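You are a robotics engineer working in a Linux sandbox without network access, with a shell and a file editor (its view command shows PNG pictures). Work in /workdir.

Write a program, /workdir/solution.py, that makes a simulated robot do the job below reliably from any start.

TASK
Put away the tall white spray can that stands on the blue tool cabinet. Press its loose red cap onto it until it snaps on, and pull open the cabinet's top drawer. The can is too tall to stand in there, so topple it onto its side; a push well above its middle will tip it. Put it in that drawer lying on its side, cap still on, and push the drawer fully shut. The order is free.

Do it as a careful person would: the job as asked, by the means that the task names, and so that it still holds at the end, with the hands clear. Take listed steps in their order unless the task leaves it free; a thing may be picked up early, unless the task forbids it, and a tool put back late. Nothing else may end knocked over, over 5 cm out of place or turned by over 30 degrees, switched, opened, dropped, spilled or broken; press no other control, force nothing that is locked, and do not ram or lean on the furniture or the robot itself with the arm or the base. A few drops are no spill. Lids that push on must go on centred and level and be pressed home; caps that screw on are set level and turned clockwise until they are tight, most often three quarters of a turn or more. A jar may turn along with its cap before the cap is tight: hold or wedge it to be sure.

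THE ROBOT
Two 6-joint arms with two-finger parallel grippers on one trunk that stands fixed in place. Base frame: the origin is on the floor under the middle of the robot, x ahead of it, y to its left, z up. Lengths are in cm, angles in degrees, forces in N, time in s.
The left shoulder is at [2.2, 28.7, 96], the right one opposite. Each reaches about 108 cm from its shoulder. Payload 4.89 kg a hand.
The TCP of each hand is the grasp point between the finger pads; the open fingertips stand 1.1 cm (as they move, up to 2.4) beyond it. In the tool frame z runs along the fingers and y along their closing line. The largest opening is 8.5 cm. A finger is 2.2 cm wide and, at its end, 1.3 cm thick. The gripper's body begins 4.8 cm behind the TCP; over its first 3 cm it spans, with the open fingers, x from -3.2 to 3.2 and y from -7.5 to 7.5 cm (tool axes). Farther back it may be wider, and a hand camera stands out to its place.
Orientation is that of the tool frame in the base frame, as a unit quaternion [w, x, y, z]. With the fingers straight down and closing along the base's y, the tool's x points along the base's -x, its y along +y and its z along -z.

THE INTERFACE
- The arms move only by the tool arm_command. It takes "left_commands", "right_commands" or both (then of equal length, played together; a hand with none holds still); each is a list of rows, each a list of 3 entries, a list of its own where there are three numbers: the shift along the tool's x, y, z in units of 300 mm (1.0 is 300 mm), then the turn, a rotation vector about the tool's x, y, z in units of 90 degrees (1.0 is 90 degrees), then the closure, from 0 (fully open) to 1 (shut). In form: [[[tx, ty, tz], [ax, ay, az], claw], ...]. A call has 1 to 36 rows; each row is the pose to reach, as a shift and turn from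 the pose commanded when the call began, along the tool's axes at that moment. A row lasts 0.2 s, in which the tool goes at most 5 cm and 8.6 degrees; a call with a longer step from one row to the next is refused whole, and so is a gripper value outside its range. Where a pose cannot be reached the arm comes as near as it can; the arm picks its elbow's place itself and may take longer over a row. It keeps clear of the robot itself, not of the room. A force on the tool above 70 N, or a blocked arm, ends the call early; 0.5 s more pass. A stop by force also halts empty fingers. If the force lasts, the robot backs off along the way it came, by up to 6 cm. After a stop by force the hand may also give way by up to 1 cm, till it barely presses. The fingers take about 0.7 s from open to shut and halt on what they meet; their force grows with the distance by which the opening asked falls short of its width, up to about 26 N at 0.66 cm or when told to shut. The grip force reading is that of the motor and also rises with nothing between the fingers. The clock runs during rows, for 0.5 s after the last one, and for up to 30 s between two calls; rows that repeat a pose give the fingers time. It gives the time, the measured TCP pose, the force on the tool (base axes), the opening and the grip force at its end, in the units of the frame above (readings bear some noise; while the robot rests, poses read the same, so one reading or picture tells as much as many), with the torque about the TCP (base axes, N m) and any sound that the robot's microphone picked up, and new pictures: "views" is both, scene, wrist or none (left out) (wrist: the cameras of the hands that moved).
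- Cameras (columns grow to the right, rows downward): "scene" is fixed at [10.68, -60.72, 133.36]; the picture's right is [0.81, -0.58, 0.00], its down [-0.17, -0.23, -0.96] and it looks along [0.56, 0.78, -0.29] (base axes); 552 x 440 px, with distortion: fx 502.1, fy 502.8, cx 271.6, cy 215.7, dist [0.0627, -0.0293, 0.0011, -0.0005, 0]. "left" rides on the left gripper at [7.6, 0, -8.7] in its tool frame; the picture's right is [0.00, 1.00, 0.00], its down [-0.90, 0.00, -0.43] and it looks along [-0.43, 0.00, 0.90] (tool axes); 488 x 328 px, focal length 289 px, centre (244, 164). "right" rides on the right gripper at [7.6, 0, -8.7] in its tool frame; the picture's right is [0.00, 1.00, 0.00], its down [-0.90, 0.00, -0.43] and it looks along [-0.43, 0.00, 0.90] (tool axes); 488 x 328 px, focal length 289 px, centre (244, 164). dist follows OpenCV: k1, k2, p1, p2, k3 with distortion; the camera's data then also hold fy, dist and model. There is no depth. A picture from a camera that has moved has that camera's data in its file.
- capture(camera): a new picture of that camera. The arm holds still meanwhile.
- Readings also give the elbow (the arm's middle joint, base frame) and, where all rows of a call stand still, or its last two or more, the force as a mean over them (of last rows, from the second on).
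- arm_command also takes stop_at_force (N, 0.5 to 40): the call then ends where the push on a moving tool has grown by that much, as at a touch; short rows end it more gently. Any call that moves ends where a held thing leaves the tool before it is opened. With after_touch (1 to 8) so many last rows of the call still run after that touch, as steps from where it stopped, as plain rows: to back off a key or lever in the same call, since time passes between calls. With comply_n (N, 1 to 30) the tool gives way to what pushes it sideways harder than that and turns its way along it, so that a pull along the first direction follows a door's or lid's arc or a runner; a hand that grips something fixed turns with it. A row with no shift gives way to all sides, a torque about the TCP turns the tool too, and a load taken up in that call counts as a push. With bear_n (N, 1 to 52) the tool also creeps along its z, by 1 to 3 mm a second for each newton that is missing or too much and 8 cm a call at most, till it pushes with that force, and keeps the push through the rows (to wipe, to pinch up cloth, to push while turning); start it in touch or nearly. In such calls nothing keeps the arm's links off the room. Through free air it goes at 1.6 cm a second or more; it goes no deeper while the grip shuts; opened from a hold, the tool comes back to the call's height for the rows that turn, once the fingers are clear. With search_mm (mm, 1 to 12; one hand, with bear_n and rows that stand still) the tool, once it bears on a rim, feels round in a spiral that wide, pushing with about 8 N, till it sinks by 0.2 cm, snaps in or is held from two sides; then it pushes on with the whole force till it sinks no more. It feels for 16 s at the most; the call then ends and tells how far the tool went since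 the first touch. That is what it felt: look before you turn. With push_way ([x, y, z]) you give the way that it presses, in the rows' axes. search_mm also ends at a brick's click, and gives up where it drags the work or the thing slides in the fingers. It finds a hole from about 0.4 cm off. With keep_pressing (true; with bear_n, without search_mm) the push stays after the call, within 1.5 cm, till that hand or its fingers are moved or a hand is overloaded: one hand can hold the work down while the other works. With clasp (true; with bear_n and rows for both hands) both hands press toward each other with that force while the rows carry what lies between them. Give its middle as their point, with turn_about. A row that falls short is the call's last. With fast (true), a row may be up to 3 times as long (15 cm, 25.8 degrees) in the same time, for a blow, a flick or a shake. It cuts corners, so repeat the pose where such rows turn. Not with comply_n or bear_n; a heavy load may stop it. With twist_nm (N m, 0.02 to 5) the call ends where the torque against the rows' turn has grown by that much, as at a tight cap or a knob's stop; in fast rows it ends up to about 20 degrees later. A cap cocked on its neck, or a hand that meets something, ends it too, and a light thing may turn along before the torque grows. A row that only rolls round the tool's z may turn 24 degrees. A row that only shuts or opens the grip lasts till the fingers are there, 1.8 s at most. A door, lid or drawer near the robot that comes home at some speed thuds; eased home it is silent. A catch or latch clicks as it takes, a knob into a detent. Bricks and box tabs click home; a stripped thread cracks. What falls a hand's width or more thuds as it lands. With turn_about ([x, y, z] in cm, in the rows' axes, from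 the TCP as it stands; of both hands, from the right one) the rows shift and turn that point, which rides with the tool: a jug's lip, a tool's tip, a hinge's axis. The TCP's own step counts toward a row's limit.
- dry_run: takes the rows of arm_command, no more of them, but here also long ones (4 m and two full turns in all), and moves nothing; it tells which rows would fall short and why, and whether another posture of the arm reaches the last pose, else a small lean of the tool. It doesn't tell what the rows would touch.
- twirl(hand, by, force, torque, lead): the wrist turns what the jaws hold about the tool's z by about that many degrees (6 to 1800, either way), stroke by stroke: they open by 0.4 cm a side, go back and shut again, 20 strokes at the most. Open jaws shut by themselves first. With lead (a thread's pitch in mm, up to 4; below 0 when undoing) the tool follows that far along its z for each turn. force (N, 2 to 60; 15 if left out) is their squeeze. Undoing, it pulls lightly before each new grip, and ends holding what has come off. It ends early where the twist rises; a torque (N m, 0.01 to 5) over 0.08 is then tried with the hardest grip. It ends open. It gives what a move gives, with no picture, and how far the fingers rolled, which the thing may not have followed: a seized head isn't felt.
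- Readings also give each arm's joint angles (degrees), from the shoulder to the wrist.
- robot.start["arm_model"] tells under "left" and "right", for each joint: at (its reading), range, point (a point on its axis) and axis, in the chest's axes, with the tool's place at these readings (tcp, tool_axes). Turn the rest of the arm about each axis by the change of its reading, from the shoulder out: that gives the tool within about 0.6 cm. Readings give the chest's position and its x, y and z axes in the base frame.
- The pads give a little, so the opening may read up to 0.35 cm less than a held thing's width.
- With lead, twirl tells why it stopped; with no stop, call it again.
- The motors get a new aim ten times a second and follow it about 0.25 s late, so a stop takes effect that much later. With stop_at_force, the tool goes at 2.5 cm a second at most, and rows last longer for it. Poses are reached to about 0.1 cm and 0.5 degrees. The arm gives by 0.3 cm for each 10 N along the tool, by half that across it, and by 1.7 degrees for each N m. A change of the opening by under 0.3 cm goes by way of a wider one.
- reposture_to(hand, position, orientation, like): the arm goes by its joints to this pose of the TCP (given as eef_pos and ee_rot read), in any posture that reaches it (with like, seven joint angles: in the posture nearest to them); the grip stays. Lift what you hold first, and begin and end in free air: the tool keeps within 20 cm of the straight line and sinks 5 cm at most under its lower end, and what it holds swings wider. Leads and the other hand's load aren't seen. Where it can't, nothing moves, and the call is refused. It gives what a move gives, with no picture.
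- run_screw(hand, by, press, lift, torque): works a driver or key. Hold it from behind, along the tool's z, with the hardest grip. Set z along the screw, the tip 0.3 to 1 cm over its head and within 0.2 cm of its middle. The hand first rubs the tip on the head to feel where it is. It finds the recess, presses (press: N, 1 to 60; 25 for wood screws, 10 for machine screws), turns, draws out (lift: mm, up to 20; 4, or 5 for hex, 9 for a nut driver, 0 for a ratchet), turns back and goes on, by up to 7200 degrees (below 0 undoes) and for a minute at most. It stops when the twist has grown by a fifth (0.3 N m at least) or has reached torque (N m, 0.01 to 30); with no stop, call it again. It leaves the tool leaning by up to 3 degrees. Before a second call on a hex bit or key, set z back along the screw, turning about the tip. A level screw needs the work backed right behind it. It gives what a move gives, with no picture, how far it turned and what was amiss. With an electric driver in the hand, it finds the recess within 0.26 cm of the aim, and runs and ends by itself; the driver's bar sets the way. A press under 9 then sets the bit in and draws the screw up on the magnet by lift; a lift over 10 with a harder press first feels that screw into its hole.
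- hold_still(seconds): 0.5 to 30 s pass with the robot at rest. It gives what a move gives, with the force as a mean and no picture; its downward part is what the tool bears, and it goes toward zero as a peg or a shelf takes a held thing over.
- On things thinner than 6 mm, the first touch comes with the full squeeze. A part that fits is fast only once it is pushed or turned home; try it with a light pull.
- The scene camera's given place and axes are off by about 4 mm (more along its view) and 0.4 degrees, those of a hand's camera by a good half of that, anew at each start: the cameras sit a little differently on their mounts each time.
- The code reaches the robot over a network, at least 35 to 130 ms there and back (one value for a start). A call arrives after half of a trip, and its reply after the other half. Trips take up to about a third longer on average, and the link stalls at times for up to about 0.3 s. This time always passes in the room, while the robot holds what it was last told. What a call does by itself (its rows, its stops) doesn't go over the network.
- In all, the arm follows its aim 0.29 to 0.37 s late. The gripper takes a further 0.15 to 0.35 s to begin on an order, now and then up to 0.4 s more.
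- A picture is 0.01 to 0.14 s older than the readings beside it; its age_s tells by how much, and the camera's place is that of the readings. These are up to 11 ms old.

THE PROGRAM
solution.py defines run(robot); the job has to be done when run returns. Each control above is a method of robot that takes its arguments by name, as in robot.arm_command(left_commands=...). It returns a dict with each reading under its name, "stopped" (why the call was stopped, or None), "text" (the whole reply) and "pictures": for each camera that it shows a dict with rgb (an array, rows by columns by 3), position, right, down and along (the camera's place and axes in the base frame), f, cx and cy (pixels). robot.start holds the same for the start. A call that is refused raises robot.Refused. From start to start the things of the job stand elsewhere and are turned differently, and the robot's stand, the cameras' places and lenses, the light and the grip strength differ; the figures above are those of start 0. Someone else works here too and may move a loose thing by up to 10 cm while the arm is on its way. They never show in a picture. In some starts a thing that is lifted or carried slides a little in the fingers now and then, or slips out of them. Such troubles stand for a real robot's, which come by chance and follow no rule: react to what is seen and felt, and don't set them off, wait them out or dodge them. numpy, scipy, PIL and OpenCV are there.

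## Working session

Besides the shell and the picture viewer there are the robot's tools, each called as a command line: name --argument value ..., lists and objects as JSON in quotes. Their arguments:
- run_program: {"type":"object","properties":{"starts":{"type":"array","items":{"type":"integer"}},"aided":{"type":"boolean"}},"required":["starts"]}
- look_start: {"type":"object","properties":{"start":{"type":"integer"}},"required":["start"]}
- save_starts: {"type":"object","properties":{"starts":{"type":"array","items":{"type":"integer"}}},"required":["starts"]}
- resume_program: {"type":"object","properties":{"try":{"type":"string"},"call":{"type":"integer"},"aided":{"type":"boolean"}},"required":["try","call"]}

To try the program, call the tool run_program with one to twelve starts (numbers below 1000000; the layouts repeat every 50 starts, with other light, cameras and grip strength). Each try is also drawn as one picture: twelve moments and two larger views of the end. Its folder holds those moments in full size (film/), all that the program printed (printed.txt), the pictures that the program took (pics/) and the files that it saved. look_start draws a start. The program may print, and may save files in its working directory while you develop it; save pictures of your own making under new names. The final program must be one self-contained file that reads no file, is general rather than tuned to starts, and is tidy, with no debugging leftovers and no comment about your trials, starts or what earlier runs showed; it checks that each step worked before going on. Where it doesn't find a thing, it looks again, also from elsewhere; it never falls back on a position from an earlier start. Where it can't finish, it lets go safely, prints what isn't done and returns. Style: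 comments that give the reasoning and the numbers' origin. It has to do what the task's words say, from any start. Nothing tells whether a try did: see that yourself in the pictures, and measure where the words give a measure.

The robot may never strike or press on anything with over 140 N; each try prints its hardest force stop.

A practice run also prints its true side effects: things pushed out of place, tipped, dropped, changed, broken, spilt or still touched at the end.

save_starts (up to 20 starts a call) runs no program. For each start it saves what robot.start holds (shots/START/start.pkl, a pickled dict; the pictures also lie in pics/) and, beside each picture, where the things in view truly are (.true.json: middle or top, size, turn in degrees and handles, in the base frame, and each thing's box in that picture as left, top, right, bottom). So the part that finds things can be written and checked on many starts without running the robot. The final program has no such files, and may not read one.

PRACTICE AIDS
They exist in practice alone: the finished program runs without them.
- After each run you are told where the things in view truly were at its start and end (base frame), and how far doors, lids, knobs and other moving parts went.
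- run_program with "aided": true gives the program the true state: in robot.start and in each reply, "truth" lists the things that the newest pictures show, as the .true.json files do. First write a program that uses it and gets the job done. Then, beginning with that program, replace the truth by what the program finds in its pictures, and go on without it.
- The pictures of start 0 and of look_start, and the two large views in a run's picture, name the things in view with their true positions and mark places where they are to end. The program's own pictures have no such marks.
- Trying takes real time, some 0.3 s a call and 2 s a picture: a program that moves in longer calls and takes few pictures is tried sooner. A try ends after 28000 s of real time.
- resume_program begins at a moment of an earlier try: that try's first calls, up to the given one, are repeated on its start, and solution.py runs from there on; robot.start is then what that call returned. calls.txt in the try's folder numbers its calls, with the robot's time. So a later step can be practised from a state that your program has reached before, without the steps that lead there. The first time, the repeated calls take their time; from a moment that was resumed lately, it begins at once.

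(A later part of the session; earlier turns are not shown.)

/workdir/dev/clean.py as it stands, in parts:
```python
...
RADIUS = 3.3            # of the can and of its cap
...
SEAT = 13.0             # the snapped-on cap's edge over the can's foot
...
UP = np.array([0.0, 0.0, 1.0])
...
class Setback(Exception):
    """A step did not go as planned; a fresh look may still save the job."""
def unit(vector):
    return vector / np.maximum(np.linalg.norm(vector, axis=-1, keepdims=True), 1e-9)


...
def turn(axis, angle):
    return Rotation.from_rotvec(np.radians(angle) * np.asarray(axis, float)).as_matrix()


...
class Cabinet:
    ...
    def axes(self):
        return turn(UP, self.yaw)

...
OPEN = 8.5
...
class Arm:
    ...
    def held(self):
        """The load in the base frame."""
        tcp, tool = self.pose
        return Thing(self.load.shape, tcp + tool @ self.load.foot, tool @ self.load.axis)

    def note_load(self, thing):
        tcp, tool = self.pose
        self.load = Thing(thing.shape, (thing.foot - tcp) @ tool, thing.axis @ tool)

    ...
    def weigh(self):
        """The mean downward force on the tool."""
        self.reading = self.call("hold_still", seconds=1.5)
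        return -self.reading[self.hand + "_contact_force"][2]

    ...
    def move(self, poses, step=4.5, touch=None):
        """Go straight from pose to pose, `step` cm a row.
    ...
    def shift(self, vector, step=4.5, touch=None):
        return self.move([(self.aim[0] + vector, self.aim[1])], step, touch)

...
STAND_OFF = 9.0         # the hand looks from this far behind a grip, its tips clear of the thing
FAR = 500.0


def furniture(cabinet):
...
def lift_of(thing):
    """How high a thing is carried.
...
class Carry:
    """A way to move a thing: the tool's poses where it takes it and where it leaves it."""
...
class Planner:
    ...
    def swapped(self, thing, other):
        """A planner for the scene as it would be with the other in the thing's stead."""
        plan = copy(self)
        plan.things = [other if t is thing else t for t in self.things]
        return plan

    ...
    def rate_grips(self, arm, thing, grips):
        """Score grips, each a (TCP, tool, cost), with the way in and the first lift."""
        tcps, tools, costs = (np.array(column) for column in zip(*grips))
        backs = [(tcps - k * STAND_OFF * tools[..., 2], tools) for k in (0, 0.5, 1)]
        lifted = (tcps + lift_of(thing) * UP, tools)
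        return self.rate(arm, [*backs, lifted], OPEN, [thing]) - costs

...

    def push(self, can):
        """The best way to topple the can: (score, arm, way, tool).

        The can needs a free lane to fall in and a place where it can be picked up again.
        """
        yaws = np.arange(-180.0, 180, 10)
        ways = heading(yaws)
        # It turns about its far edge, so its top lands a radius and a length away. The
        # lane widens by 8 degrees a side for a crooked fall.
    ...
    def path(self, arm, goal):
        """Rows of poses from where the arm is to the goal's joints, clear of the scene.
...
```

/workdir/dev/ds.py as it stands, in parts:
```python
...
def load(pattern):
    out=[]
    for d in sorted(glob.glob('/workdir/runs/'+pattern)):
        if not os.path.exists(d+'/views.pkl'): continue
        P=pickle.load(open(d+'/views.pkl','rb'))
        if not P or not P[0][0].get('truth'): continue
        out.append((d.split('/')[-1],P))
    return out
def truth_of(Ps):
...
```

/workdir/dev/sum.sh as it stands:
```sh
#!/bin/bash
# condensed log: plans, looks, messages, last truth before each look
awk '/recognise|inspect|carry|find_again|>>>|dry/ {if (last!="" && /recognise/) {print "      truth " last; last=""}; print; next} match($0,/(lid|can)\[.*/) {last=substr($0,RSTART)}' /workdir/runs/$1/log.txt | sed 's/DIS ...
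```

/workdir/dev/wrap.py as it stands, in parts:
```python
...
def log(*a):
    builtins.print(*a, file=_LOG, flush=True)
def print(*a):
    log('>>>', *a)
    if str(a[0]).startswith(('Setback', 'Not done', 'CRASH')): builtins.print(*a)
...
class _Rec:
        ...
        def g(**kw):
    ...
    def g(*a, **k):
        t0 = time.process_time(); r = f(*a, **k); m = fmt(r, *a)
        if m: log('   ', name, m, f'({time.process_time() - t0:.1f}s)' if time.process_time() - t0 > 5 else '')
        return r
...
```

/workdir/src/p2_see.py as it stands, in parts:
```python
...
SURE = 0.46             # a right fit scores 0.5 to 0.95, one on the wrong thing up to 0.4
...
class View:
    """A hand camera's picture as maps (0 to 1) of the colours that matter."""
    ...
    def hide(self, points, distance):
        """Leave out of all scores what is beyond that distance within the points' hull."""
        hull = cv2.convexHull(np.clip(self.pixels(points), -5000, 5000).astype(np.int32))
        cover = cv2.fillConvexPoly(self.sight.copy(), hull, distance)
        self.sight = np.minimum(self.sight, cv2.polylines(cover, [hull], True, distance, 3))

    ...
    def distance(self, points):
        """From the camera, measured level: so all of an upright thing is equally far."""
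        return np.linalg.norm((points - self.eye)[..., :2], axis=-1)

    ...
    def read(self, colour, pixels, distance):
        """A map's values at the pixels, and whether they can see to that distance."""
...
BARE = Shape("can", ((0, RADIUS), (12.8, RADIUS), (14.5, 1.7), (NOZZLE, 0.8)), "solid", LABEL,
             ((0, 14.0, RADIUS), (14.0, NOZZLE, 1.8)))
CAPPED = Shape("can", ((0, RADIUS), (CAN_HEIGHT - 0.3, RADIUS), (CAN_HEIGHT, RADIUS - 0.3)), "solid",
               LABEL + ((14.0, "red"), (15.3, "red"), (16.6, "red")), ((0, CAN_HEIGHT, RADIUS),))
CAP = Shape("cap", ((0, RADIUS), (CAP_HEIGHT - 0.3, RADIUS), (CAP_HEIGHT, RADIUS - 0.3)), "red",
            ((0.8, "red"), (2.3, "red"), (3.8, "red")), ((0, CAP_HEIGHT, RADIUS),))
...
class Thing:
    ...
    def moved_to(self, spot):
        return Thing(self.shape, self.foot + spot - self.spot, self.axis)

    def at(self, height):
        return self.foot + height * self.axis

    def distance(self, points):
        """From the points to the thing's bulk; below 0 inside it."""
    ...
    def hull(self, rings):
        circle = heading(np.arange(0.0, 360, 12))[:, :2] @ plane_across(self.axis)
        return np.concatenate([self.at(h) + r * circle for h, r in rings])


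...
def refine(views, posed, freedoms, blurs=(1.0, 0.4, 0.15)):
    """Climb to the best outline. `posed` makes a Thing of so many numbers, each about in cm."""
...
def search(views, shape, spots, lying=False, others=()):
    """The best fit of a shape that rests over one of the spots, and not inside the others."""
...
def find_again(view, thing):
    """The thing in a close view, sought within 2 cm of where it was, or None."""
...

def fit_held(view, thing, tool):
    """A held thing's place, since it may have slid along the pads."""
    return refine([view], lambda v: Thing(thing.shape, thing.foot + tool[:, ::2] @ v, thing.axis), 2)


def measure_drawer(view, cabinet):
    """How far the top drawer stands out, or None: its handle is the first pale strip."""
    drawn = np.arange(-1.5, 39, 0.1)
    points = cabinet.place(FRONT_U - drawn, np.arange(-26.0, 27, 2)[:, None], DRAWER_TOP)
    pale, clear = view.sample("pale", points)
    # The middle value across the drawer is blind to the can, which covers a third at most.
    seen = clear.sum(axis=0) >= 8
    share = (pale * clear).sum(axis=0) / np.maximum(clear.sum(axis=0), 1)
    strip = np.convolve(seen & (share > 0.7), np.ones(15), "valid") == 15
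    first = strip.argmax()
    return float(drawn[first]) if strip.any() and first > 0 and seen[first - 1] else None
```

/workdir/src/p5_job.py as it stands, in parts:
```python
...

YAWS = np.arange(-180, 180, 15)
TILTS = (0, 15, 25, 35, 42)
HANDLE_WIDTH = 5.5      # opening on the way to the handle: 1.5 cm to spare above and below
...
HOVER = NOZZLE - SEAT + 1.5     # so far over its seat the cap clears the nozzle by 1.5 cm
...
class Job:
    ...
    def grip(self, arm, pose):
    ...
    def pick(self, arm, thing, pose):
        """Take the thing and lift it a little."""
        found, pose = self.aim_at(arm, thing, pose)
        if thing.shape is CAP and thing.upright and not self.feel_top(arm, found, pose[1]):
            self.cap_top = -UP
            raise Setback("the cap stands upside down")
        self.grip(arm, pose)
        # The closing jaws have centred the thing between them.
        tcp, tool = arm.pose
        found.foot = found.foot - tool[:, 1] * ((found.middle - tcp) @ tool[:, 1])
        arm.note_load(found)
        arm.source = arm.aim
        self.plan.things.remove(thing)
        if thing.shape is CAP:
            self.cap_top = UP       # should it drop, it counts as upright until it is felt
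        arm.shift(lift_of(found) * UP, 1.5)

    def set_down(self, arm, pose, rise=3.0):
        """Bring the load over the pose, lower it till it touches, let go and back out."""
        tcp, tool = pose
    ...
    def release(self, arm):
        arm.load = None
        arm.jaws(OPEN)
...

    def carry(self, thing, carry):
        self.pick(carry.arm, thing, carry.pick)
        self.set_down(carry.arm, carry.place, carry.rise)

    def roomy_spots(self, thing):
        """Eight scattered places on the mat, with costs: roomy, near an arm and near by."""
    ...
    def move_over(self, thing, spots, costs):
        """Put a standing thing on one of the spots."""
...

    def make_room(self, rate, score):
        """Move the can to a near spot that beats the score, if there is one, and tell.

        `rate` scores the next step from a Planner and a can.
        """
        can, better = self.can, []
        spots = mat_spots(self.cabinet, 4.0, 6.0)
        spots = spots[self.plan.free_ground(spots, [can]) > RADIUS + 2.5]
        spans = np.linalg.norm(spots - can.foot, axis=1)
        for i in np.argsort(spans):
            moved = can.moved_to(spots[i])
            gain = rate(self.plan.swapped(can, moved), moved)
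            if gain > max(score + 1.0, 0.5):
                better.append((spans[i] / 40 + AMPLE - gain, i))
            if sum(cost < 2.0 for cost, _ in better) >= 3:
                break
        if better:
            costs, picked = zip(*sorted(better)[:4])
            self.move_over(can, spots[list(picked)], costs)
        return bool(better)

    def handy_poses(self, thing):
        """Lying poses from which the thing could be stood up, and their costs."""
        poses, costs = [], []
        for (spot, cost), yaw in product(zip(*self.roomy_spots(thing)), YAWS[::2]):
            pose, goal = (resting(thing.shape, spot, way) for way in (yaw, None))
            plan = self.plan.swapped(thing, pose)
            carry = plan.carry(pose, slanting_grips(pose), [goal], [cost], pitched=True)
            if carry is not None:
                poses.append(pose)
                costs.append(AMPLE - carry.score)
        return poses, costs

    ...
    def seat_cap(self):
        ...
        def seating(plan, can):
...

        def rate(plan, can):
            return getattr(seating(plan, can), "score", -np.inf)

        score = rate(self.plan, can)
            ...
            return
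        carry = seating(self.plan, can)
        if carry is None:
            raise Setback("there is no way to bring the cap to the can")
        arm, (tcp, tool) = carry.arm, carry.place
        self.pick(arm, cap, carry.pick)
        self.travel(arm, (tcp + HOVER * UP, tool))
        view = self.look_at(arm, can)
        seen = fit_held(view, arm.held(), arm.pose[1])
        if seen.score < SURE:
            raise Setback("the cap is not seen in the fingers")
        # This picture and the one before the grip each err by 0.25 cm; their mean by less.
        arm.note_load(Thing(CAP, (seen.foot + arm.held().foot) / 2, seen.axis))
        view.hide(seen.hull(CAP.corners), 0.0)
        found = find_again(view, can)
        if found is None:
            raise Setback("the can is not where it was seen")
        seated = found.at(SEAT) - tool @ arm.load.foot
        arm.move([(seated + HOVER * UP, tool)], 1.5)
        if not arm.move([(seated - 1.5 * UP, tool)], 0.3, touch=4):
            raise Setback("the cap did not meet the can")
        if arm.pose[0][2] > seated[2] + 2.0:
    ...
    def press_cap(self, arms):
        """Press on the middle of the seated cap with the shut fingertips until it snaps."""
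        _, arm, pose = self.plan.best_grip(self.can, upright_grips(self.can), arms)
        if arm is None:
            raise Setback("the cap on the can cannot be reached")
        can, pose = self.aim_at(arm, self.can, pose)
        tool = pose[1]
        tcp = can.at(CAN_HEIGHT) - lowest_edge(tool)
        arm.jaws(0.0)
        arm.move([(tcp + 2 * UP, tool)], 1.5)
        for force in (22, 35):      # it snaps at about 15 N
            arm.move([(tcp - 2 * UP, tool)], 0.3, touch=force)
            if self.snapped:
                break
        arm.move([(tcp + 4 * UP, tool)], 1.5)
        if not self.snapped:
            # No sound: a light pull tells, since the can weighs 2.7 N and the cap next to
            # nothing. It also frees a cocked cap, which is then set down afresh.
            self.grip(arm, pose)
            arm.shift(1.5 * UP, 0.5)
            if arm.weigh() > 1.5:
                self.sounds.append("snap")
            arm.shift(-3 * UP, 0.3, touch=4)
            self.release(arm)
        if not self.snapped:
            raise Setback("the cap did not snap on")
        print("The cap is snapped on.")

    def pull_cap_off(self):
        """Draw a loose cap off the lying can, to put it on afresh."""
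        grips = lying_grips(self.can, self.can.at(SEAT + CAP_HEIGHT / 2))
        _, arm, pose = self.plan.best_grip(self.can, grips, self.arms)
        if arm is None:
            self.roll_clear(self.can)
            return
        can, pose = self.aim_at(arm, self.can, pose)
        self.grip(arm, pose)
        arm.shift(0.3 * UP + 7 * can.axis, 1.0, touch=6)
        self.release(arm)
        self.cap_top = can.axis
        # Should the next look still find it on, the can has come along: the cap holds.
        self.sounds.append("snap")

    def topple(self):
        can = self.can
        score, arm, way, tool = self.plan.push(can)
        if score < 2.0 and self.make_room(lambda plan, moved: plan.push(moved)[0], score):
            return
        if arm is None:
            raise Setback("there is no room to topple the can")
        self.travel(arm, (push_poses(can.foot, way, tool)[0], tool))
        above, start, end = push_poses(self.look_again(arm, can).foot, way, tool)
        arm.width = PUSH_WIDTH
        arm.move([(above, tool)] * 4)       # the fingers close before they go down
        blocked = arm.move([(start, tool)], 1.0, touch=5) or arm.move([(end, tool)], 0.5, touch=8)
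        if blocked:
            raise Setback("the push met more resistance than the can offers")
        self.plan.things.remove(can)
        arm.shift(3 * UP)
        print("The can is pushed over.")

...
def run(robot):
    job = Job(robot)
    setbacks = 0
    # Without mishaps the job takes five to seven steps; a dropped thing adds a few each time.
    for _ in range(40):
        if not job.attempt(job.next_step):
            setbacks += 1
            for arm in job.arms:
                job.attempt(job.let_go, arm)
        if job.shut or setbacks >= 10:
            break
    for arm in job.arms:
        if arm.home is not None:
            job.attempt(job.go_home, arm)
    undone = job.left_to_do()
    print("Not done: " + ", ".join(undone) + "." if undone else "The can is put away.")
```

```bash
cd /workdir && cat dev/ds.py; cat > dev/seat3.py <<'E'
import sys,re,glob,pickle; sys.path.insert(0,'/workdir/dev')
from ds import *
np.set_printoptions(precision=2,suppress=True,linewidth=200)
out=[]
for d in sorted(glob.glob('/workdir/runs/0[23]*')):
    try: L=open(d+'/log.txt').read().split('\n'); P=None
    except: continue
    for i,l in enumerate(L):
        if 'fit_held' in l and 'find_again' in L[i+1]:
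            m=re.search(r'capture \w+ v(\d+)',L[i-1])
            if not m: continue
            try: P=P or pickle.load(open(d+'/views.pkl','rb'))
            except: break
            p=P[int(m.group(1))]; T=truth_of([p])
            if 'cap' not in T or 'can' not in T: continue
            nom=np.array(eval(re.search(r'CAP(\[.*?\])',l).group(1)))
            try: t1=np.array(eval(re.search(r'(\[.*?\])',L[i+2]).group(1)))
            except: continue
            tcp,tool=p[1],p[2]; x=unit(-tool[:,0]*[1,1,0]); A=np.array([x,np.cross(UP,x)])
            off=A@(np.array(T['cap']['centre'])+t1-tcp-T['can']['centre'])
            rest=' '.join(L[i+3:i+5]); tl=re.findall(r'lid\[[^]]*\]t(\d+)',rest)
            nxt=[x for x in L[i:] if '>>>' in x][0]
            out.append((d.split('/')[-1],p,T,nom))
            print(d.split('/')[-1],f'tilt {np.degrees(np.arccos(-tool[2,2])):.0f}',off,f'{np.hypot(*off):.2f}',tl,'OK' if 'snapped' in nxt else nxt[4:50])
pickle.dump(out,open('/workdir/dev/seats.pkl','wb'))
E
python3 dev/seat3.py | sort -k6,6 -t' ' > /tmp/s3.txt; wc -l /tmp/s3.txt; awk '{for(i=1;i<=NF;i++) if ($i ~ /\]$/) {print $(i+1), $0; break}}' /tmp/s3.txt | sort -n | tail -32
```

```text
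"""dataset of home-view pairs with truth"""
import sys; sys.path.insert(0,'/workdir/dev')
from vt import *
import os
def load(pattern):
    out=[]
    for d in sorted(glob.glob('/workdir/runs/'+pattern)):
        if not os.path.exists(d+'/views.pkl'): continue
        P=pickle.load(open(d+'/views.pkl','rb'))
        if not P or not P[0][0].get('truth'): continue
        out.append((d.split('/')[-1],P))
    return out
def truth_of(Ps):
    T={}
    for p in Ps:
        for t in p[0].get('truth') or []:
            if 'can' in t['name']: T['can']=t
            elif t['name']=='lid' and t['size'][0]==6.6: T['cap']=t
            elif 'dish' in t['name']: T['dish']=t
            elif 'bottle' in t['name']: T['bottle']=t
    return T
def pairs(P):
    return [i for i in range(len(P)-1) if P[i][1][2]>134 and P[i+1][1][2]>134 and P[i][1][1]<-10 and P[i+1][1][1]>10]
46 /tmp/s3.txt
0.19 028_start16 tilt 15 [-0.15  0.12] 0.19 ['0'] OK
0.19 037_start38 tilt 15 [ 0.14 -0.12] 0.19 ['1'] OK
0.20 026_start17 tilt 15 [-0.13 -0.16] 0.20 ['0'] OK
0.20 026_start22 tilt 15 [0.19 0.07] 0.20 ['0'] OK
0.20 029_start33 tilt 15 [-0.07 -0.19] 0.20 ['0'] OK
0.21 029_start29 tilt 15 [0.2  0.05] 0.21 ['0'] OK
0.21 029_start31 tilt 15 [ 0.05 -0.2 ] 0.21 ['0'] OK
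0.23 026_start14 tilt 15 [-0.07  0.22] 0.23 ['0'] OK
0.23 026_start18 tilt 15 [0.1  0.21] 0.23 ['0'] OK
0.23 037_start21 tilt 25 [0.19 0.13] 0.23 ['0'] OK
0.24 026_start15 tilt 15 [-0.13 -0.2 ] 0.24 ['0'] OK
0.24 037_start2 tilt 15 [-0.21 -0.11] 0.24 ['0'] OK
0.26 035_start35 tilt 15 [ 0.03 -0.25] 0.26 ['0'] OK
0.26 037_start21 tilt 42 [ 0.25 -0.1 ] 0.26 ['0'] OK
0.27 035_start21 tilt 42 [ 0.19 -0.19] 0.27 ['0'] OK
0.28 029_start27 tilt 15 [-0.19  0.2 ] 0.28 ['0'] OK
0.28 031_start72 tilt 15 [0.25 0.13] 0.28 ['0'] OK
0.31 034_start3 tilt 15 [ 0.03 -0.31] 0.31 ['0'] OK
0.31 035_start4 tilt 15 [ 0.02 -0.31] 0.31 ['0'] OK
0.32 029_start22 tilt 15 [0.08 0.31] 0.32 ['0'] OK
0.33 029_start32 tilt 15 [-0.08  0.32] 0.33 ['0'] OK
0.34 029_start34 tilt 15 [0.34 0.06] 0.34 ['0'] OK
0.34 033_start56 tilt 42 [0.04 0.33] 0.34 ['0'] OK
0.36 029_start23 tilt 15 [ 0.27 -0.24] 0.36 ['0'] OK
0.43 029_start25 tilt 15 [0.43 0.03] 0.43 ['0'] OK
0.45 029_start36 tilt 15 [ 0.44 -0.08] 0.45 ['1', '0'] OK
0.48 026_start0 tilt 25 [0.47 0.11] 0.48 ['0', '0'] OK
0.49 036_start35 tilt 25 [ 0.47 -0.14] 0.49 ['1', '0'] OK
0.58 037_start55 tilt 35 [-0.51  0.27] 0.58 ['4', '8'] Setback: the right arm fell short of its pose
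0.60 026_start24 tilt 25 [0.35 0.48] 0.60 ['7', '0'] OK
0.83 035_start55 tilt 35 [-0.6   0.57] 0.83 ['2', '0'] OK
0.89 026_start13 tilt 35 [-0.89  0.07] 0.89 ['0', '0'] OK
```

```bash
cd /workdir && cat > dev/seat4.py <<'E'
import sys,pickle; sys.path.insert(0,'/workdir/dev')
from ds import *
np.set_printoptions(precision=2,suppress=True,linewidth=200)
D=pickle.load(open('/workdir/dev/seats.pkl','rb'))
R={}
for n,p,T,nom in D:
    tcp,tool=p[1],p[2]; x=unit(-tool[:,0]*[1,1,0]); y=np.cross(UP,x); A=np.array([x,y,UP])
    tc,tn=np.array(T['cap']['centre']),np.array(T['can']['centre'])
    cap=Thing(CAP,nom-2.3*UP,UP); can=Thing(BARE,np.r_[tn[:2],96.]+[0.3,0.2,0],UP)
    v=View(*p)
    f=fit_held(v,cap,tool)
    f3=refine([v],lambda w:Thing(CAP,cap.foot+w@A,UP),3)
    f2=refine([v],lambda w:Thing(CAP,cap.foot+w@A[:2],UP),2)
    v.hide(f.hull(CAP.corners),0.0); g=find_again(v,can)
    eg=A@(g.middle-tn)
    print(n,f'tilt {np.degrees(np.arccos(-tool[2,2])):.0f}','nom',A@(nom-tc),'f3',A@(f3.middle-tc),'f2',(A@(f2.middle-tc))[:2],'can',eg[:2])
    for k,m in dict(nom=nom,fit=f.middle,f3=f3.middle,f2=f2.middle,avg=(nom+f.middle)/2,avg3=(nom+f3.middle)/2,avg2=(nom+f2.middle)/2).items():
        R.setdefault(k,[]).append((A@(m-tc)-eg)[:2])
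for k in R: print(k,np.mean(R[k],0),np.std(R[k],0),np.abs(R[k]).max(0),np.sort(np.hypot(*np.array(R[k]).T))[-6:])
E
python3 dev/seat4.py
```

```text
026_start0 tilt 25 nom [ 0.05 -0.09  0.1 ] f3 [ 0.33  0.04 -0.18] f2 [0.1  0.07] can [0.21 0.13]
026_start13 tilt 35 nom [-0.4 -0.   0.1] f3 [-0.75 -0.11  0.45] f2 [-0.26  0.05] can [-0.17 -0.  ]
026_start14 tilt 15 nom [-0.2  0.   0. ] f3 [ 0.01 -0.09 -0.3 ] f2 [-0.2  -0.09] can [-0.1  -0.01]
026_start15 tilt 15 nom [0.  0.  0.1] f3 [-0.19 -0.14  0.59] f2 [ 0.09 -0.16] can [ 0.25 -0.15]
026_start17 tilt 15 nom [-0.14 -0.04  0.1 ] f3 [-0.05 -0.12 -0.11] f2 [-0.17 -0.09] can [ 0.03 -0.14]
026_start18 tilt 15 nom [-0.3 -0.   0. ] f3 [-0.14  0.16 -0.25] f2 [-0.3   0.16] can [-0.1   0.15]
026_start19 tilt 15 nom [0.09 0.05 0.  ] f3 [ 0.23 -0.   -0.05] f2 [ 0.17 -0.  ] can [ 0.21 -0.05]
026_start20 tilt 15 nom [ 0.28 -0.    0.  ] f3 [ 0.28 -0.09  0.05] f2 [ 0.28 -0.09] can [ 0.21 -0.08]
026_start22 tilt 15 nom [-0.22 -0.01  0.  ] f3 [-0.22  0.07  0.05] f2 [-0.12  0.07] can [-0.19  0.12]
026_start24 tilt 25 nom [ 0.58 -0.01  0.1 ] f3 [ 0.58  0.19 -0.25] f2 [0.37 0.19] can [0.27 0.23]
026_start28 tilt 25 nom [-0.14  0.04  0.1 ] f3 [-0.22  0.09  0.29] f2 [0.   0.09] can [-0.19  0.12]
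028_start16 tilt 15 nom [-0.2  0.   0.1] f3 [-0.2   0.    0.31] f2 [-0.06  0.  ] can [0.16 0.06]
029_start22 tilt 15 nom [-0.22 -0.01  0.  ] f3 [-0.22 -0.01  0.05] f2 [-0.12  0.04] can [-0.22  0.1 ]
029_start23 tilt 15 nom [0.12 0.07 0.  ] f3 [ 0.12 -0.19  0.09] f2 [ 0.23 -0.19] can [ 0.17 -0.2 ]
029_start25 tilt 15 nom [0. 0. 0.] f3 [-0.35  0.    0.56] f2 [-0.05 -0.  ] can [0.09 0.04]
029_start27 tilt 15 nom [-0.09 -0.05  0.  ] f3 [ 0.18 -0.05 -0.35] f2 [-0.03 -0.05] can [0.02 0.08]
029_start29 tilt 15 nom [0. 0. 0.] f3 [-0.14 -0.05  0.44] f2 [ 0.14 -0.  ] can [ 0.17 -0.05]
029_start30 tilt 15 nom [-0.31 -0.06  0.  ] f3 [-0.22 -0.17 -0.11] f2 [-0.31 -0.12] can [-0.3  -0.06]
029_start31 tilt 15 nom [-0.3 -0.   0. ] f3 [-0.02 -0.19 -0.49] f2 [-0.3  -0.19] can [-0.1 -0.2]
029_start32 tilt 15 nom [0.4 0.  0. ] f3 [0.26 0.26 0.3 ] f2 [0.4  0.26] can [0.35 0.29]
029_start33 tilt 15 nom [ 0.3 -0.   0. ] f3 [ 0.25 -0.21  0.11] f2 [ 0.35 -0.26] can [ 0.3 -0.2]
029_start34 tilt 15 nom [ 0.36 -0.02  0.1 ] f3 [ 0.5  -0.02 -0.3 ] f2 [ 0.31 -0.02] can [0.45 0.03]
029_start36 tilt 15 nom [-0.05  0.09  0.1 ] f3 [-0.26  0.17  0.45] f2 [-0.05  0.23] can [0.03 0.17]
029_start6 tilt 42 nom [ 0.36 -0.02  0.  ] f3 [0.53 0.03 0.09] f2 [0.67 0.03] can [0.42 0.02]
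030_start37 tilt 15 nom [0. 0. 0.] f3 [ 0.19  0.16 -0.14] f2 [0.09 0.16] can [0.17 0.11]
031_start72 tilt 15 nom [0. 0. 0.] f3 [0.05 0.05 0.09] f2 [0.09 0.03] can [0.31 0.05]
032_start38 tilt 15 nom [-0.1   0.03  0.  ] f3 [ 0.2   0.08 -0.21] f2 [0.1  0.08] can [-0.   -0.01]
033_start39 tilt 15 nom [0.  0.  0.1] f3 [ 0.05 -0.19  0.1 ] f2 [ 0.05 -0.19] can [ 0.08 -0.13]
033_start56 tilt 42 nom [-0.14  0.04  0.  ] f3 [ 0.21  0.18 -0.05] f2 [0.16 0.18] can [0.15 0.14]
034_start2 tilt 15 nom [-0.45 -0.03  0.  ] f3 [-0.15  0.03 -0.42] f2 [-0.39 -0.03] can [-0.35  0.02]
034_start3 tilt 15 nom [0.21 0.07 0.  ] f3 [ 0.54  0.07 -0.33] f2 [0.35 0.12] can [0.42 0.01]
034_start39 tilt 15 nom [0. 0. 0.] f3 [ 0.03 -0.19  0.05] f2 [ 0.09 -0.19] can [ 0.   -0.11]
035_start1 tilt 15 nom [ 0.14 -0.04  0.1 ] f3 [0.14 0.02 0.01] f2 [0.08 0.02] can [0.19 0.06]
035_start21 tilt 42 nom [-0.31  0.06  0.1 ] f3 [ 0.02 -0.15 -0.09] f2 [-0.31 -0.15] can [ 0.59 -0.28]
035_start35 tilt 15 nom [-0.28  0.    0.  ] f3 [-0.42 -0.14  0.44] f2 [-0.2  -0.14] can [ 0.07 -0.16]
035_start4 tilt 15 nom [0.  0.  0.1] f3 [ 0.38  0.09 -0.43] f2 [0.1  0.09] can [ 0.29 -0.01]
035_start53 tilt 15 nom [-0.14 -0.    0.  ] f3 [ 0.21 -0.14 -0.3 ] f2 [ 0.02 -0.09] can [ 0.1  -0.12]
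035_start55 tilt 35 nom [0.09 0.05 0.1 ] f3 [ 0.23  0.45 -0.04] f2 [0.09 0.45] can [-0.14  0.44]
035_start57 tilt 15 nom [-0.32 -0.02  0.  ] f3 [-0.12 -0.07  0.05] f2 [-0.07 -0.07] can [ 0.05 -0.08]
036_start35 tilt 25 nom [-0.22  0.05  0.1 ] f3 [ 0.11 -0.09 -0.28] f2 [-0.22 -0.09] can [ 0.11 -0.13]
037_start12 tilt 15 nom [ 0.1  -0.03  0.  ] f3 [ 0.34  0.06 -0.19] f2 [0.24 0.06] can [ 0.21 -0.02]
037_start2 tilt 15 nom [ 0.32 -0.02  0.  ] f3 [ 0.32 -0.05  0.05] f2 [ 0.32 -0.16] can [ 0.28 -0.08]
037_start21 tilt 42 nom [-0.45  0.03  0.  ] f3 [-0.1  -0.13 -0.14] f2 [-0.29 -0.13] can [-0.03 -0.13]
037_start21 tilt 25 nom [0.  0.  0.1] f3 [0.   0.14 0.1 ] f2 [0.   0.14] can [-0.1   0.12]
037_start38 tilt 15 nom [-0.12 -0.07  0.  ] f3 [-0.12  0.02  0.35] f2 [0.07 0.02] can [ 0.03 -0.02]
037_start55 tilt 35 nom [-0.14  0.04  0.1 ] f3 [ 0.21  0.47 -0.06] f2 [0.06 0.47] can [-0.14  0.44]
nom [-0.13 -0.01] [0.19 0.16] [0.9 0.4] [0.39 0.39 0.4  0.44 0.45 0.96]
fit [ 0.07 -0.01] [0.31 0.16] [1.06 0.4 ] [0.43 0.65 0.72 0.79 1.02 1.06]
f3 [-0.04 -0.01] [0.22 0.06] [0.58 0.14] [0.37 0.44 0.44 0.49 0.58 0.59]
f2 [-0.06 -0.  ] [0.18 0.06] [0.9  0.14] [0.23 0.25 0.26 0.26 0.33 0.91]
avg [-0.03 -0.01] [0.21 0.16] [0.76 0.4 ] [0.29 0.41 0.51 0.53 0.7  0.84]
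avg3 [-0.08 -0.01] [0.18 0.09] [0.73 0.24] [0.35 0.35 0.36 0.41 0.43 0.77]
avg2 [-0.09 -0.  ] [0.18 0.09] [0.9  0.24] [0.3  0.3  0.32 0.34 0.34 0.93]
```

```bash
cd /workdir && grep -l ' 35 ' runs/0[23]*/log.txt | while read f; do grep -H -B1 -E '(TOUCH| ) 35 ' $f | grep -v '^--' | grep -E '22 |35 ' | cut -c1-170 | head -4; done; echo; grep -n -A32 'cap is snapped' runs/037_start21/log.txt | head -75 | cut -c1-190
```

```text
runs/031_start72/log.txt-73 l14 [73.5, 14.0, 116.2]  w0.0 TOUCH 22 ['heard: snap'] 
runs/031_start72/log.txt:74 l7 [73.5, 14.0, 116.1] F[2.5, 0.0, 36.3] w0.0  35  
runs/037_start55/log.txt-261 r14 [84.4, 3.9, 116.4]  w0.0 TOUCH 22  
runs/037_start55/log.txt:262 r8 [84.2, 3.7, 116.3] F[3.9, 4.6, 34.6] w0.0  35  can[85.0, 4.0, 104.1]t1
runs/037_start55/log.txt-274 r14 [84.5, 4.0, 116.5]  w0.0 TOUCH 22  
runs/037_start55/log.txt:275 r8 [84.2, 3.9, 116.3] F[5.3, 2.7, 37.0] w0.0  35  

200:>>> The cap is snapped on.
201-193 r17 [38.0, -29.6, 137.6]      
202-194 capture right v33 
203-195 capture left v34 
204-    recognise True CAPPED[90.5, 3.1, 104.8]s0.86 DISH[101.8, -18.1, 98.1]s0.77 BOTTLE[101.7, 23.1, 107.3]s0.90 
205-    push -inf None None 
206-    carry 0.1 left pick [ 90.5   3.1 111.4] z[ 0.37 -0.21 -0.91] place [ 80.4  10.8 111.4] z[ 0.37 -0.21 -0.91] 
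207-197 l15 [87.2, 5.0, 119.5]      
208-198 capture left v35 
209-    find_again CAPPED[90.5, 3.1, 104.8]s0.86 -> CAPPED[90.5, 3.2, 104.8]s0.88 
210-199 l1 [87.2, 5.1, 119.5]      
211-200 l9 [90.5, 3.3, 111.4]    6  
212-201 l1 [90.5, 3.3, 111.4]  w6.6    can[90.4, 3.3, 104.1]t1 lid[90.5, 3.4, 111.5]t1
213-202 l2 [90.6, 3.4, 113.9]  w6.5   ['heard: pop'] can[90.5, 3.6, 104.1]t1
214-    path 3 rows, top 115.0 
215-204 l3 [80.5, 10.9, 114.4]  w6.5  6  can[84.4, 9.1, 99.3]t90 lid[80.4, 10.9, 111.9]t3
216-205 l1 [80.4, 10.9, 113.4]  w6.5  4  lid[80.4, 10.9, 110.9]t3
217-206 l14 [80.4, 10.9, 109.4]  w6.5  4  lid[80.4, 10.9, 106.9]t3
218->>> Setback: nothing took the load where it was to be set down
219->>> Setback: a pose is out of the left arm's reach
220-207 l36 [80.5, 10.9, 107.1]  w6.5 TOUCH 4  can[83.9, 8.3, 99.3]t90 lid[80.5, 10.9, 104.6]t7
221-208 l1 [80.5, 10.9, 107.1]      can[83.3, 7.6, 99.3]t90 lid[80.3, 31.9, 99.3]t90
222-209 l4 [77.1, 12.8, 115.3]      lid[80.6, 32.1, 99.2]t90
223-211 l12 [38.0, 30.0, 137.1]      
224-212 capture right v36 
225-213 capture left v37 
226-    recognise True BARE[83.5, 7.6, 99.3]ax[-0.77, 0.63, 0.0]s0.83 CAP[80.4, 32.3, 99.3]ax[-0.92, 0.39, 0.0]s0.80 DISH[101.9, -18.0, 98.1]s0.78 BOTTLE[101.8, 23.1, 107.3]s0.91 
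227-215 l17 [79.6, 35.4, 110.3]      
228-216 capture left v38 
229-218 l17 [38.0, 30.0, 137.2]      
230-    inspect_cap CAP[80.4, 31.9, 99.3]ax[0.93, -0.36, 0.0]s0.98 
231-    carry 1.6 right pick [80.8  9.8 99.7] z[ 0.55 -0.45 -0.71] place [ 87.2   9.4 107.6] z[ 0.29  0.64 -0.71] 
232-220 r19 [76.0, 13.6, 105.8]      
--
331:>>> The cap is snapped on.
332-312 l14 [38.3, 29.9, 137.6]      
333-313 capture right v54 
334-314 capture left v55 
335-    recognise True CAPPED[87.9, 10.0, 104.8]s0.89 DISH[101.9, -18.0, 98.1]s0.76 BOTTLE[101.8, 23.1, 107.3]s0.90 
336-    push -inf None None 
337-    carry 0.3 left pick [ 87.9  10.  111.4] z[ 0.41 -0.11 -0.91] place [ 80.4  10.8 111.4] z[ 0.41 -0.11 -0.91] 
338-316 l13 [83.9, 10.7, 119.2]      
339-317 l1 [84.2, 11.0, 119.6]      
340-318 capture left v56 
341-    find_again CAPPED[87.9, 10.0, 104.8]s0.89 -> CAPPED[87.8, 10.1, 104.8]s0.92 
342-319 l1 [84.2, 11.1, 119.6]      
343-320 l9 [87.8, 10.0, 111.5]    6  
344-321 l1 [87.8, 10.0, 111.5]  w6.5    
345-322 l2 [87.8, 10.0, 114.0]  w6.5    can[87.8, 10.0, 106.5]t0 lid[87.8, 10.1, 113.8]t0
346-    path 2 rows, top 114.4 
347-324 l2 [80.4, 10.7, 114.5]  w6.5  6  can[80.4, 10.7, 107.0]t0 lid[80.4, 10.7, 114.2]t0
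348-325 l2 [80.5, 10.7, 113.4]  w6.5  4  can[80.5, 10.7, 106.0]t0 lid[80.5, 10.8, 113.2]t0
349-326 l14 [80.5, 10.8, 111.5]  w6.5 TOUCH 4  can[80.5, 10.8, 104.1]t0 lid[80.5, 10.8, 111.3]t0
350-327 l1 [80.5, 10.8, 111.5]      
351-328 l4 [76.8, 11.8, 119.7]      
352->>> The can is moved to a place with more room.
353-330 l12 [38.0, 30.0, 137.0]      
354-331 capture right v57 
355-332 capture left v58 
356-    recognise True CAPPED[80.6, 10.7, 104.8]s0.90 DISH[101.8, -18.0, 98.1]s0.76 BOTTLE[101.8, 23.1, 107.3]s0.90 
357-    push 2.6 left [ 0.98480775 -0.17364818  0.        ] 
358-334 l11 [73.9, 11.8, 119.0]      
359-335 capture left v59 
360-    find_again CAPPED[80.6, 10.7, 104.8]s0.90 -> CAPPED[80.6, 10.8, 104.8]s0.93 
361-336 l4 [73.9, 12.0, 119.0]  w2.5    
362-337 l6 [74.0, 12.0, 113.0]  w2.5  5  
363-338 l22 [84.3, 10.2, 112.9]  w2.5  8  can[89.4, 10.1, 99.3]t90 lid[96.5, 9.4, 99.3]t90
```

```bash
cd /workdir && dev/sum.sh 037_start62 1 200 | tail -42 | head -32
```

```text
>>> Setback: the lying cap cannot be reached
recognise True BARE[78.5,-21.5,104.1]s0.66 CAP[71.7,-17.9,99.3]ax[-0.17,0.99,0.0]s0.78 
inspect_cap CAP[71.7,-18.1,99.3]ax[-0.01,-1.0,-0.0]s0.90 
carry None 
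carry None 
>>> Setback: the lying cap cannot be reached
recognise True BARE[78.4,-21.5,104.1]s0.66 CAP[71.6,-17.8,99.3]ax[-0.18,0.98,0.0]s0.79 
inspect_cap CAP[71.7,-18.1,99.3]ax[-0.01,-1.0,-0.0]s0.90 
carry None 
carry None 
>>> Setback: the lying cap cannot be reached
recognise True BARE[78.4,-21.5,104.1]s0.66 CAP[71.6,-17.8,99.3]ax[-0.17,0.99,0.0]s0.78 
inspect_cap CAP[71.7,-18.1,99.3]ax[-0.01,-1.0,-0.0]s0.91 
carry None 
carry None 
>>> Setback: the lying cap cannot be reached
recognise True BARE[78.4,-21.5,104.1]s0.66 CAP[71.6,-17.8,99.3]ax[-0.18,0.98,0.0]s0.79 
inspect_cap CAP[71.7,-18.1,99.3]ax[-0.01,-1.0,-0.0]s0.90 
carry None 
carry None 
>>> Setback: the lying cap cannot be reached
recognise True BARE[78.4,-21.5,104.1]s0.66 CAP[71.7,-17.9,99.3]ax[-0.17,0.98,0.0]s0.78 
inspect_cap CAP[71.7,-18.2,99.3]ax[-0.0,-1.0,-0.0]s0.89 
carry None 
carry None 
>>> Setback: the lying cap cannot be reached
recognise True BARE[78.4,-21.5,104.1]s0.66 CAP[71.6,-17.8,99.3]ax[-0.17,0.99,0.0]s0.78 
inspect_cap CAP[71.7,-18.1,99.3]ax[-0.01,-1.0,-0.0]s0.90 
carry None 
carry None 
>>> Setback: the lying cap cannot be reached
recognise True BARE[78.5,-21.5,104.1]s0.66 CAP[71.7,-17.8,99.3]ax[-0.17,0.99,0.0]s0.80 
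```

```bash
cd /workdir && grep -n -A26 'stands upside down' runs/037_start62/log.txt | cut -c1-190; grep -n -B8 -A12 'met something' runs/037_start12/log.txt | cut -c1-190
```

```text
114:>>> Setback: the cap stands upside down
115-112 r3 [69.0, -16.9, 110.8]  w0.0    
116-114 r10 [37.9, -18.1, 136.9]      
117-115 capture right v19 
118-116 capture left v20 
119-    recognise True BARE[78.4, -21.5, 104.1]s0.74 CAP[69.4, -18.1, 99.3]ax[0.99, 0.11, 0.0]s0.81 DISH[67.2, -32.2, 98.1]s0.74 BOTTLE[96.2, -3.4, 107.3]s0.87 
120-118 r15 [68.5, -15.0, 110.2]      
121-119 capture right v21 
122-121 r15 [38.0, -18.2, 136.9]      
123-    inspect_cap CAP[69.7, -18.6, 98.3]ax[-0.0, -0.0, -1.0]s0.95 
124-    carry -6.6 left pick [ 69.5 -18.2  98.7] z[ 0.35 -0.61 -0.71] place [ 69.  -17.5  99.7] z[-0.   -0.71 -0.71] 
125-123 l21 [66.3, -12.6, 105.1]      
126-124 capture left v22 
127-    find_again CAP[69.7, -18.6, 98.3]ax[-0.0, -0.0, -1.0]s0.95 -> CAP[69.8, -18.2, 98.3]ax[-0.0, -0.0, -1.0]s0.96 
128-125 l1 [66.4, -12.4, 105.1]      
129-126 l9 [69.6, -17.9, 98.9]    6  
130-127 l1 [69.6, -17.9, 98.8]  w6.6    
131-128 l4 [69.6, -17.9, 103.8]  w6.6    lid[69.9, -18.4, 103.3]t180
132-    path 26 rows, top 103.6 
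133-130 l26 [69.0, -17.6, 102.7]  w6.5  6  lid[69.0, -18.1, 102.1]t90
134-131 l1 [69.0, -17.6, 101.8]  w6.5  4  lid[69.0, -18.1, 101.2]t90
135-132 l14 [69.1, -17.6, 99.8]  w6.5 TOUCH 4  lid[69.0, -18.1, 99.3]t90
136-133 l1 [69.1, -17.6, 99.8]      lid[70.0, -18.1, 99.3]t90
137-134 l4 [69.0, -11.2, 106.2]      lid[72.1, -18.1, 99.3]t90
138->>> The cap is turned, in order to stand it up.
139-136 l16 [38.0, 30.0, 137.1]      
140-137 capture right v23 
193-    find_again CAP[80.1, -9.7, 99.3]ax[-0.52, 0.86, 0.0]s0.80 -> CAP[80.3, -9.5, 99.3]ax[-0.52, 0.86, 0.0]s0.89 
194-186 l1 [76.8, -3.9, 106.2]      
195-187 l9 [80.1, -9.3, 99.9]    6  
196-188 l1 [80.1, -9.3, 99.8]  w6.5    lid[80.3, -9.6, 99.3]t90
197-189 l4 [80.1, -9.3, 104.8]  w6.5    lid[80.3, -9.6, 104.3]t90
198-    path 22 rows, top 104.5 
199-191 l22 [68.8, -17.2, 102.5]  w6.5 TOUCH 6  lid[68.0, -18.2, 99.4]t22
200-192 l1 [68.7, -17.2, 102.5]  w6.5    
201:>>> Setback: the load has met something on its way
202-193 l30 [68.7, -17.2, 102.4]  w6.5 TOUCH 4  
203-194 l1 [68.7, -17.2, 102.4]      lid[67.0, -19.0, 98.3]t0
204-195 l4 [64.4, -12.5, 108.8]      
205-197 l15 [38.0, 30.0, 137.1]      
206-198 capture right v35 
207-199 capture left v36 
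208-    recognise True BARE[78.2, -21.7, 104.1]s0.80 CAP[66.6, -19.2, 98.3]s0.80 DISH[67.2, -32.5, 98.1]s0.71 BOTTLE[95.5, -3.5, 107.3]s0.85 
209-201 r13 [66.7, -15.8, 109.3]      
210-202 capture right v37 
211-204 r13 [38.2, -21.9, 137.0]      
212-    inspect_cap CAP[66.9, -18.9, 98.3]s0.97 
213-    carry 3.0 right pick [ 66.9 -18.9  99. ] z[ 0.13 -0.22 -0.97] place [ 78.2 -21.7 112. ] z[ 0.07 -0.25 -0.97] 
```

```bash
cd /workdir && cat > dev/seat5.py <<'E'
import sys,pickle; sys.path.insert(0,'/workdir/dev')
from ds import *
np.set_printoptions(precision=2,suppress=True,linewidth=200)
D=pickle.load(open('/workdir/dev/seats.pkl','rb'))
for dz in (0,0.7,1.5):
  R=[]
  for n,p,T,nom in D:
    tcp,tool=p[1],p[2]; x=unit(-tool[:,0]*[1,1,0]); y=np.cross(UP,x); A=np.array([x,y,UP])
    tc,tn=np.array(T['cap']['centre']),np.array(T['can']['centre'])
    cap=Thing(CAP,nom+(dz-2.3)*UP,UP); can=Thing(BARE,np.r_[tn[:2],96.]+[0.3,0.2,0],UP)
    v=View(*p)
    f3=refine([v],lambda w:Thing(CAP,cap.foot+w,UP),3)
    f2=refine([v],lambda w:Thing(CAP,cap.foot+[*w,0],UP),2)
    v.hide(f2.hull(CAP.corners),0.0); g=find_again(v,can)
    eg=(g.middle-tn)
    R.append([np.hypot(*(f2.middle-tc-eg)[:2]),np.hypot(*(f3.middle-tc-eg)[:2]),f2.score,f3.score-f2.score])
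  R=np.array(R); print(dz,'\n',np.percentile(R,[0,10,50,90,97,100],axis=0).T)
E
python3 dev/seat5.py
```

```text
0 
 [[ 0.02  0.05  0.11  0.24  0.26  0.94]
 [ 0.04  0.05  0.11  0.45  0.59  0.65]
 [ 0.75  0.79  0.83  0.91  0.94  0.95]
 [-0.08 -0.02  0.01  0.1   0.13  0.16]]
0.7 
 [[ 0.3   0.35  0.53  0.98  1.47  2.2 ]
 [ 0.04  0.07  0.2   0.53  0.63  0.7 ]
 [ 0.57  0.72  0.8   0.83  0.84  0.84]
 [-0.06 -0.01  0.06  0.18  0.29  0.34]]
1.5 
 [[0.34 0.84 1.02 1.73 2.36 2.8 ]
 [0.   0.08 0.32 0.75 0.87 0.9 ]
 [0.33 0.52 0.75 0.78 0.79 0.8 ]
 [0.   0.03 0.07 0.36 0.53 0.58]]
```

```bash
cd /workdir && cat dev/ed.py && cp -r src dev/src_v3 && cat > dev/e8.py <<'E'
import sys; sys.path.insert(0,'/workdir/dev')
from ed import *
def rep(path, a, b):
    s=open(path).read(); assert s.count(a)==1,(s.count(a),a); open(path,'w').write(s.replace(a,b))
def span(path, a, b, new):
    s=open(path).read(); i=s.index(a); j=s.index(b,i); open(path,'w').write(s[:i]+new+s[j:])
see,plan,job='/workdir/src/p2_see.py','/workdir/src/p4_plan.py','/workdir/src/p5_job.py'
span(see,'def fit_held','def measure_drawer','''def fit_held(view, thing):
    """A held thing's place in a view.

    Depth is judged only to 0.6 cm, so unless the thing has slid by more than that, it is
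    taken to be at the height that the grip gave it.
    """
    free = refine([view], lambda v: thing.moved_to(thing.spot + v), 3)
    if abs(free.foot[2] - thing.foot[2]) > 0.6:
        return free
    return refine([view], lambda v: thing.moved_to(thing.spot + [*v, 0]), 2)


''')
rep(plan,'''        """A planner for the scene as it would be with the other in the thing's stead."""
        plan = copy(self)
        plan.things = [other if t is thing else t for t in self.things]
''','''        """A planner for the scene as it would be with the other (or None) in the thing's stead."""
        plan = copy(self)
        plan.things = list(filter(None, (other if t is thing else t for t in self.things)))
''')
span(plan,'    def carry(self','    def push(self','''    def placing(self, arm, thing, grip, goals, costs, ignore=(), rise=3.0, pitched=False):
        """The score and the tool's pose for leaving the thing, gripped so, at the best goal.

        A goal is the thing as it shall rest; the hand comes down on it from `rise` above.
        With `pitched` the hand also turns by a right angle about its closing line, from
        slanting one way to slanting the other.
        """
        tcp, tool = grip
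        pitch = turn(tool[:, 1], -math.copysign(90, tool[2, 0])) if pitched else np.eye(3)
        motions = np.tile([turn(UP, yaw) @ pitch for yaw in YAWS], (len(goals), 1, 1))
        middles, wanted, costs = (np.repeat(column, len(YAWS), axis=0) for column in
                                  ([goal.middle for goal in goals], [goal.axis for goal in goals], costs))
        tcps, tools = middles + motions @ (tcp - thing.middle), motions @ tool
        load = Thing(thing.shape, (thing.foot - tcp) @ tool, thing.axis @ tool)
        down = [(tcps + k * UP, tools) for k in (2.5, rise)]
        away = [(tcps - k * STAND_OFF * tools[..., 2], tools) for k in (0, 0.5, 1)]
        scores = np.minimum(self.rate(arm, down, 2 * RADIUS, [thing, *ignore], load),
                            self.rate(arm, away, OPEN, [thing, *ignore]))
        # Yaws 15 degrees apart leave the axis up to 0.13 off; more than that costs.
        askew = np.maximum(np.linalg.norm(motions @ thing.axis - wanted, axis=1) - 0.13, 0)
        scores -= costs + 5 * askew + np.tile(abs(YAWS), len(goals)) / 300
        k = scores.argmax()
        return scores[k], (tcps[k], tools[k])

    def carry(self, thing, grips, goals, costs, ignore=(), rise=3.0, pitched=False):
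        """The best Carry of the thing, by one of the grips, to one of the goals; or None."""
        best, least = None, -np.inf
        for arm in self.arms:
            picks, tried = self.rate_grips(arm, thing, grips), set()
            for g in np.argsort(-picks):
                if picks[g] <= least or not goals:
                    break
                tcp, tool, cost = grips[g]
                # Grips that differ only by their yaw leave the same places open.
                kind = tuple(np.round(np.r_[tool[2], thing.axis @ tool], 2))
                if kind in tried:
                    continue
                tried.add(kind)
                score, place = self.placing(arm, thing, (tcp, tool), goals, costs, ignore, rise, pitched)
                if score - cost > least:
                    least = min(picks[g], score - cost)
                    best = Carry(least, arm, (tcp, tool), place, rise)
        return best

''')
rep(plan,'FAR = 500.0\n','FAR = 500.0\nYAWS = np.arange(-180, 180, 15)\n')
rep(job,'YAWS = np.arange(-180, 180, 15)\n','')
rep(job,'''        arm.shift(lift_of(found) * UP, 1.5)
''','''        arm.shift(lift_of(found) * UP, 1.5)
        if thing.shape is CAPPED and not self.snapped:
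            raise Setback("the cap has come off the can")
''')
rep(job,'''    def make_room(self''','''    def put_aside(self, arm):
        """Set the load down on a free part of the mat."""
        load = arm.held()
        spots, costs = self.roomy_spots(load)
        score, pose = self.plan.placing(arm, load, arm.aim, list(map(load.moved_to, spots)), costs)
        if score == -np.inf:
            raise Setback("there is no place to set the load down")
        self.set_down(arm, pose)

    def make_room(self''')
rep(job,'''        if carry is not None:
            self.carry(thing, carry)
            print(f"The {thing.shape.name} is turned''','''        crowded = self.can.upright and self.can.distance(thing.middle) < 10
        if crowded and (carry is None or carry.score < 0):
            self.move_over(self.can, *self.roomy_spots(self.can))
        elif carry is not None:
            self.carry(thing, carry)
            print(f"The {thing.shape.name} is turned''')
rep(job,'''            return getattr(seating(plan, can), "score", -np.inf)
''','''            # Once capped, the can could only be lifted by its cap, so it is given room for
            # its fall now. That needs 1.5 cm more to spare than the hands do.
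            capped = Thing(CAPPED, can.foot, UP)
            fall = plan.swapped(can, capped).swapped(cap, None).push(capped)[0]
            carry = seating(plan, can) if fall > -np.inf else None
            return min(carry.score, fall - 1.5) if carry else -np.inf
''')
span(job,'        seen = fit_held(','        view.hide(seen','''        # The cap and the can are placed from one picture, so the camera's own errors cancel.
        seen = fit_held(view, arm.held())
        if seen.score < SURE:
            raise Setback("the cap is not seen in the fingers")
        arm.note_load(seen)
''')
span(job,'        for force in (22, 35)','    def pull_cap_off','''        arm.move([(tcp - 2 * UP, tool)], 0.3, touch=22)     # it snaps at about 15 N
        if not self.snapped:
            arm.shift(-1.5 * UP, 0.3, touch=30)
        arm.move([(tcp + 4 * UP, tool)], 1.5)
        if not self.snapped:
            self.try_cap(arm, can, pose)
        print("The cap is snapped on.")

    def try_cap(self, arm, can, pose):
        """No snap was heard, so lift the cap a little: the can would add 2.7 N to its weight."""
        self.grip(arm, pose)
        arm.shift(1.5 * UP, 0.5)
        if arm.weigh() > 1.5:
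            self.sounds.append("snap")
            arm.shift(-3 * UP, 0.3, touch=4)
            self.release(arm)
            return
        # It sat cocked. On the mat it settles level again, ready for another try.
        arm.shift((HOVER - 1.5) * UP, 1.5)
        arm.note_load(Thing(CAP, can.at(SEAT + HOVER), UP))
        arm.source = pose
        self.plan.things[self.plan.things.index(self.can)] = Thing(BARE, can.foot, UP)
        self.put_aside(arm)
        raise Setback("the cap did not snap on")

''')
rep(job,'if score < 2.0 and self.make_room','if score < 1.0 and self.make_room')
rep(job,'setbacks >= 10','setbacks >= 12')
E
python3 dev/e8.py && cat > dev/x4.py <<'E'

# experiment: the first seating is made 0.7 cm off centre
_fh = fit_held
_N = [0]
def fit_held(view, thing):
    r = _fh(view, thing); _N[0] += 1
    if _N[0] == 1: r.foot = r.foot + 0.8 * unit(view.axes[2] * [1, 1, 0])
    return r
E
dev/build.sh dev/x4.py && python3 -m pyflakes dev/clean.py; echo ok
```

```text
def sub(p, old, new):
    s=open(p).read(); assert s.count(old)==1, (p, old[:50], s.count(old)); open(p,'w').write(s.replace(old,new))
def between(p, a, b, new):
    s=open(p).read(); i=s.index(a); j=s.index(b,i); open(p,'w').write(s[:i]+new+s[j:])
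head,see,arm,plan,job=('/workdir/src/'+f for f in ('p1_head.py','p2_see.py','p3_arm.py','p4_plan.py','p5_job.py'))
ok
python3.13: No module named pyflakes
```

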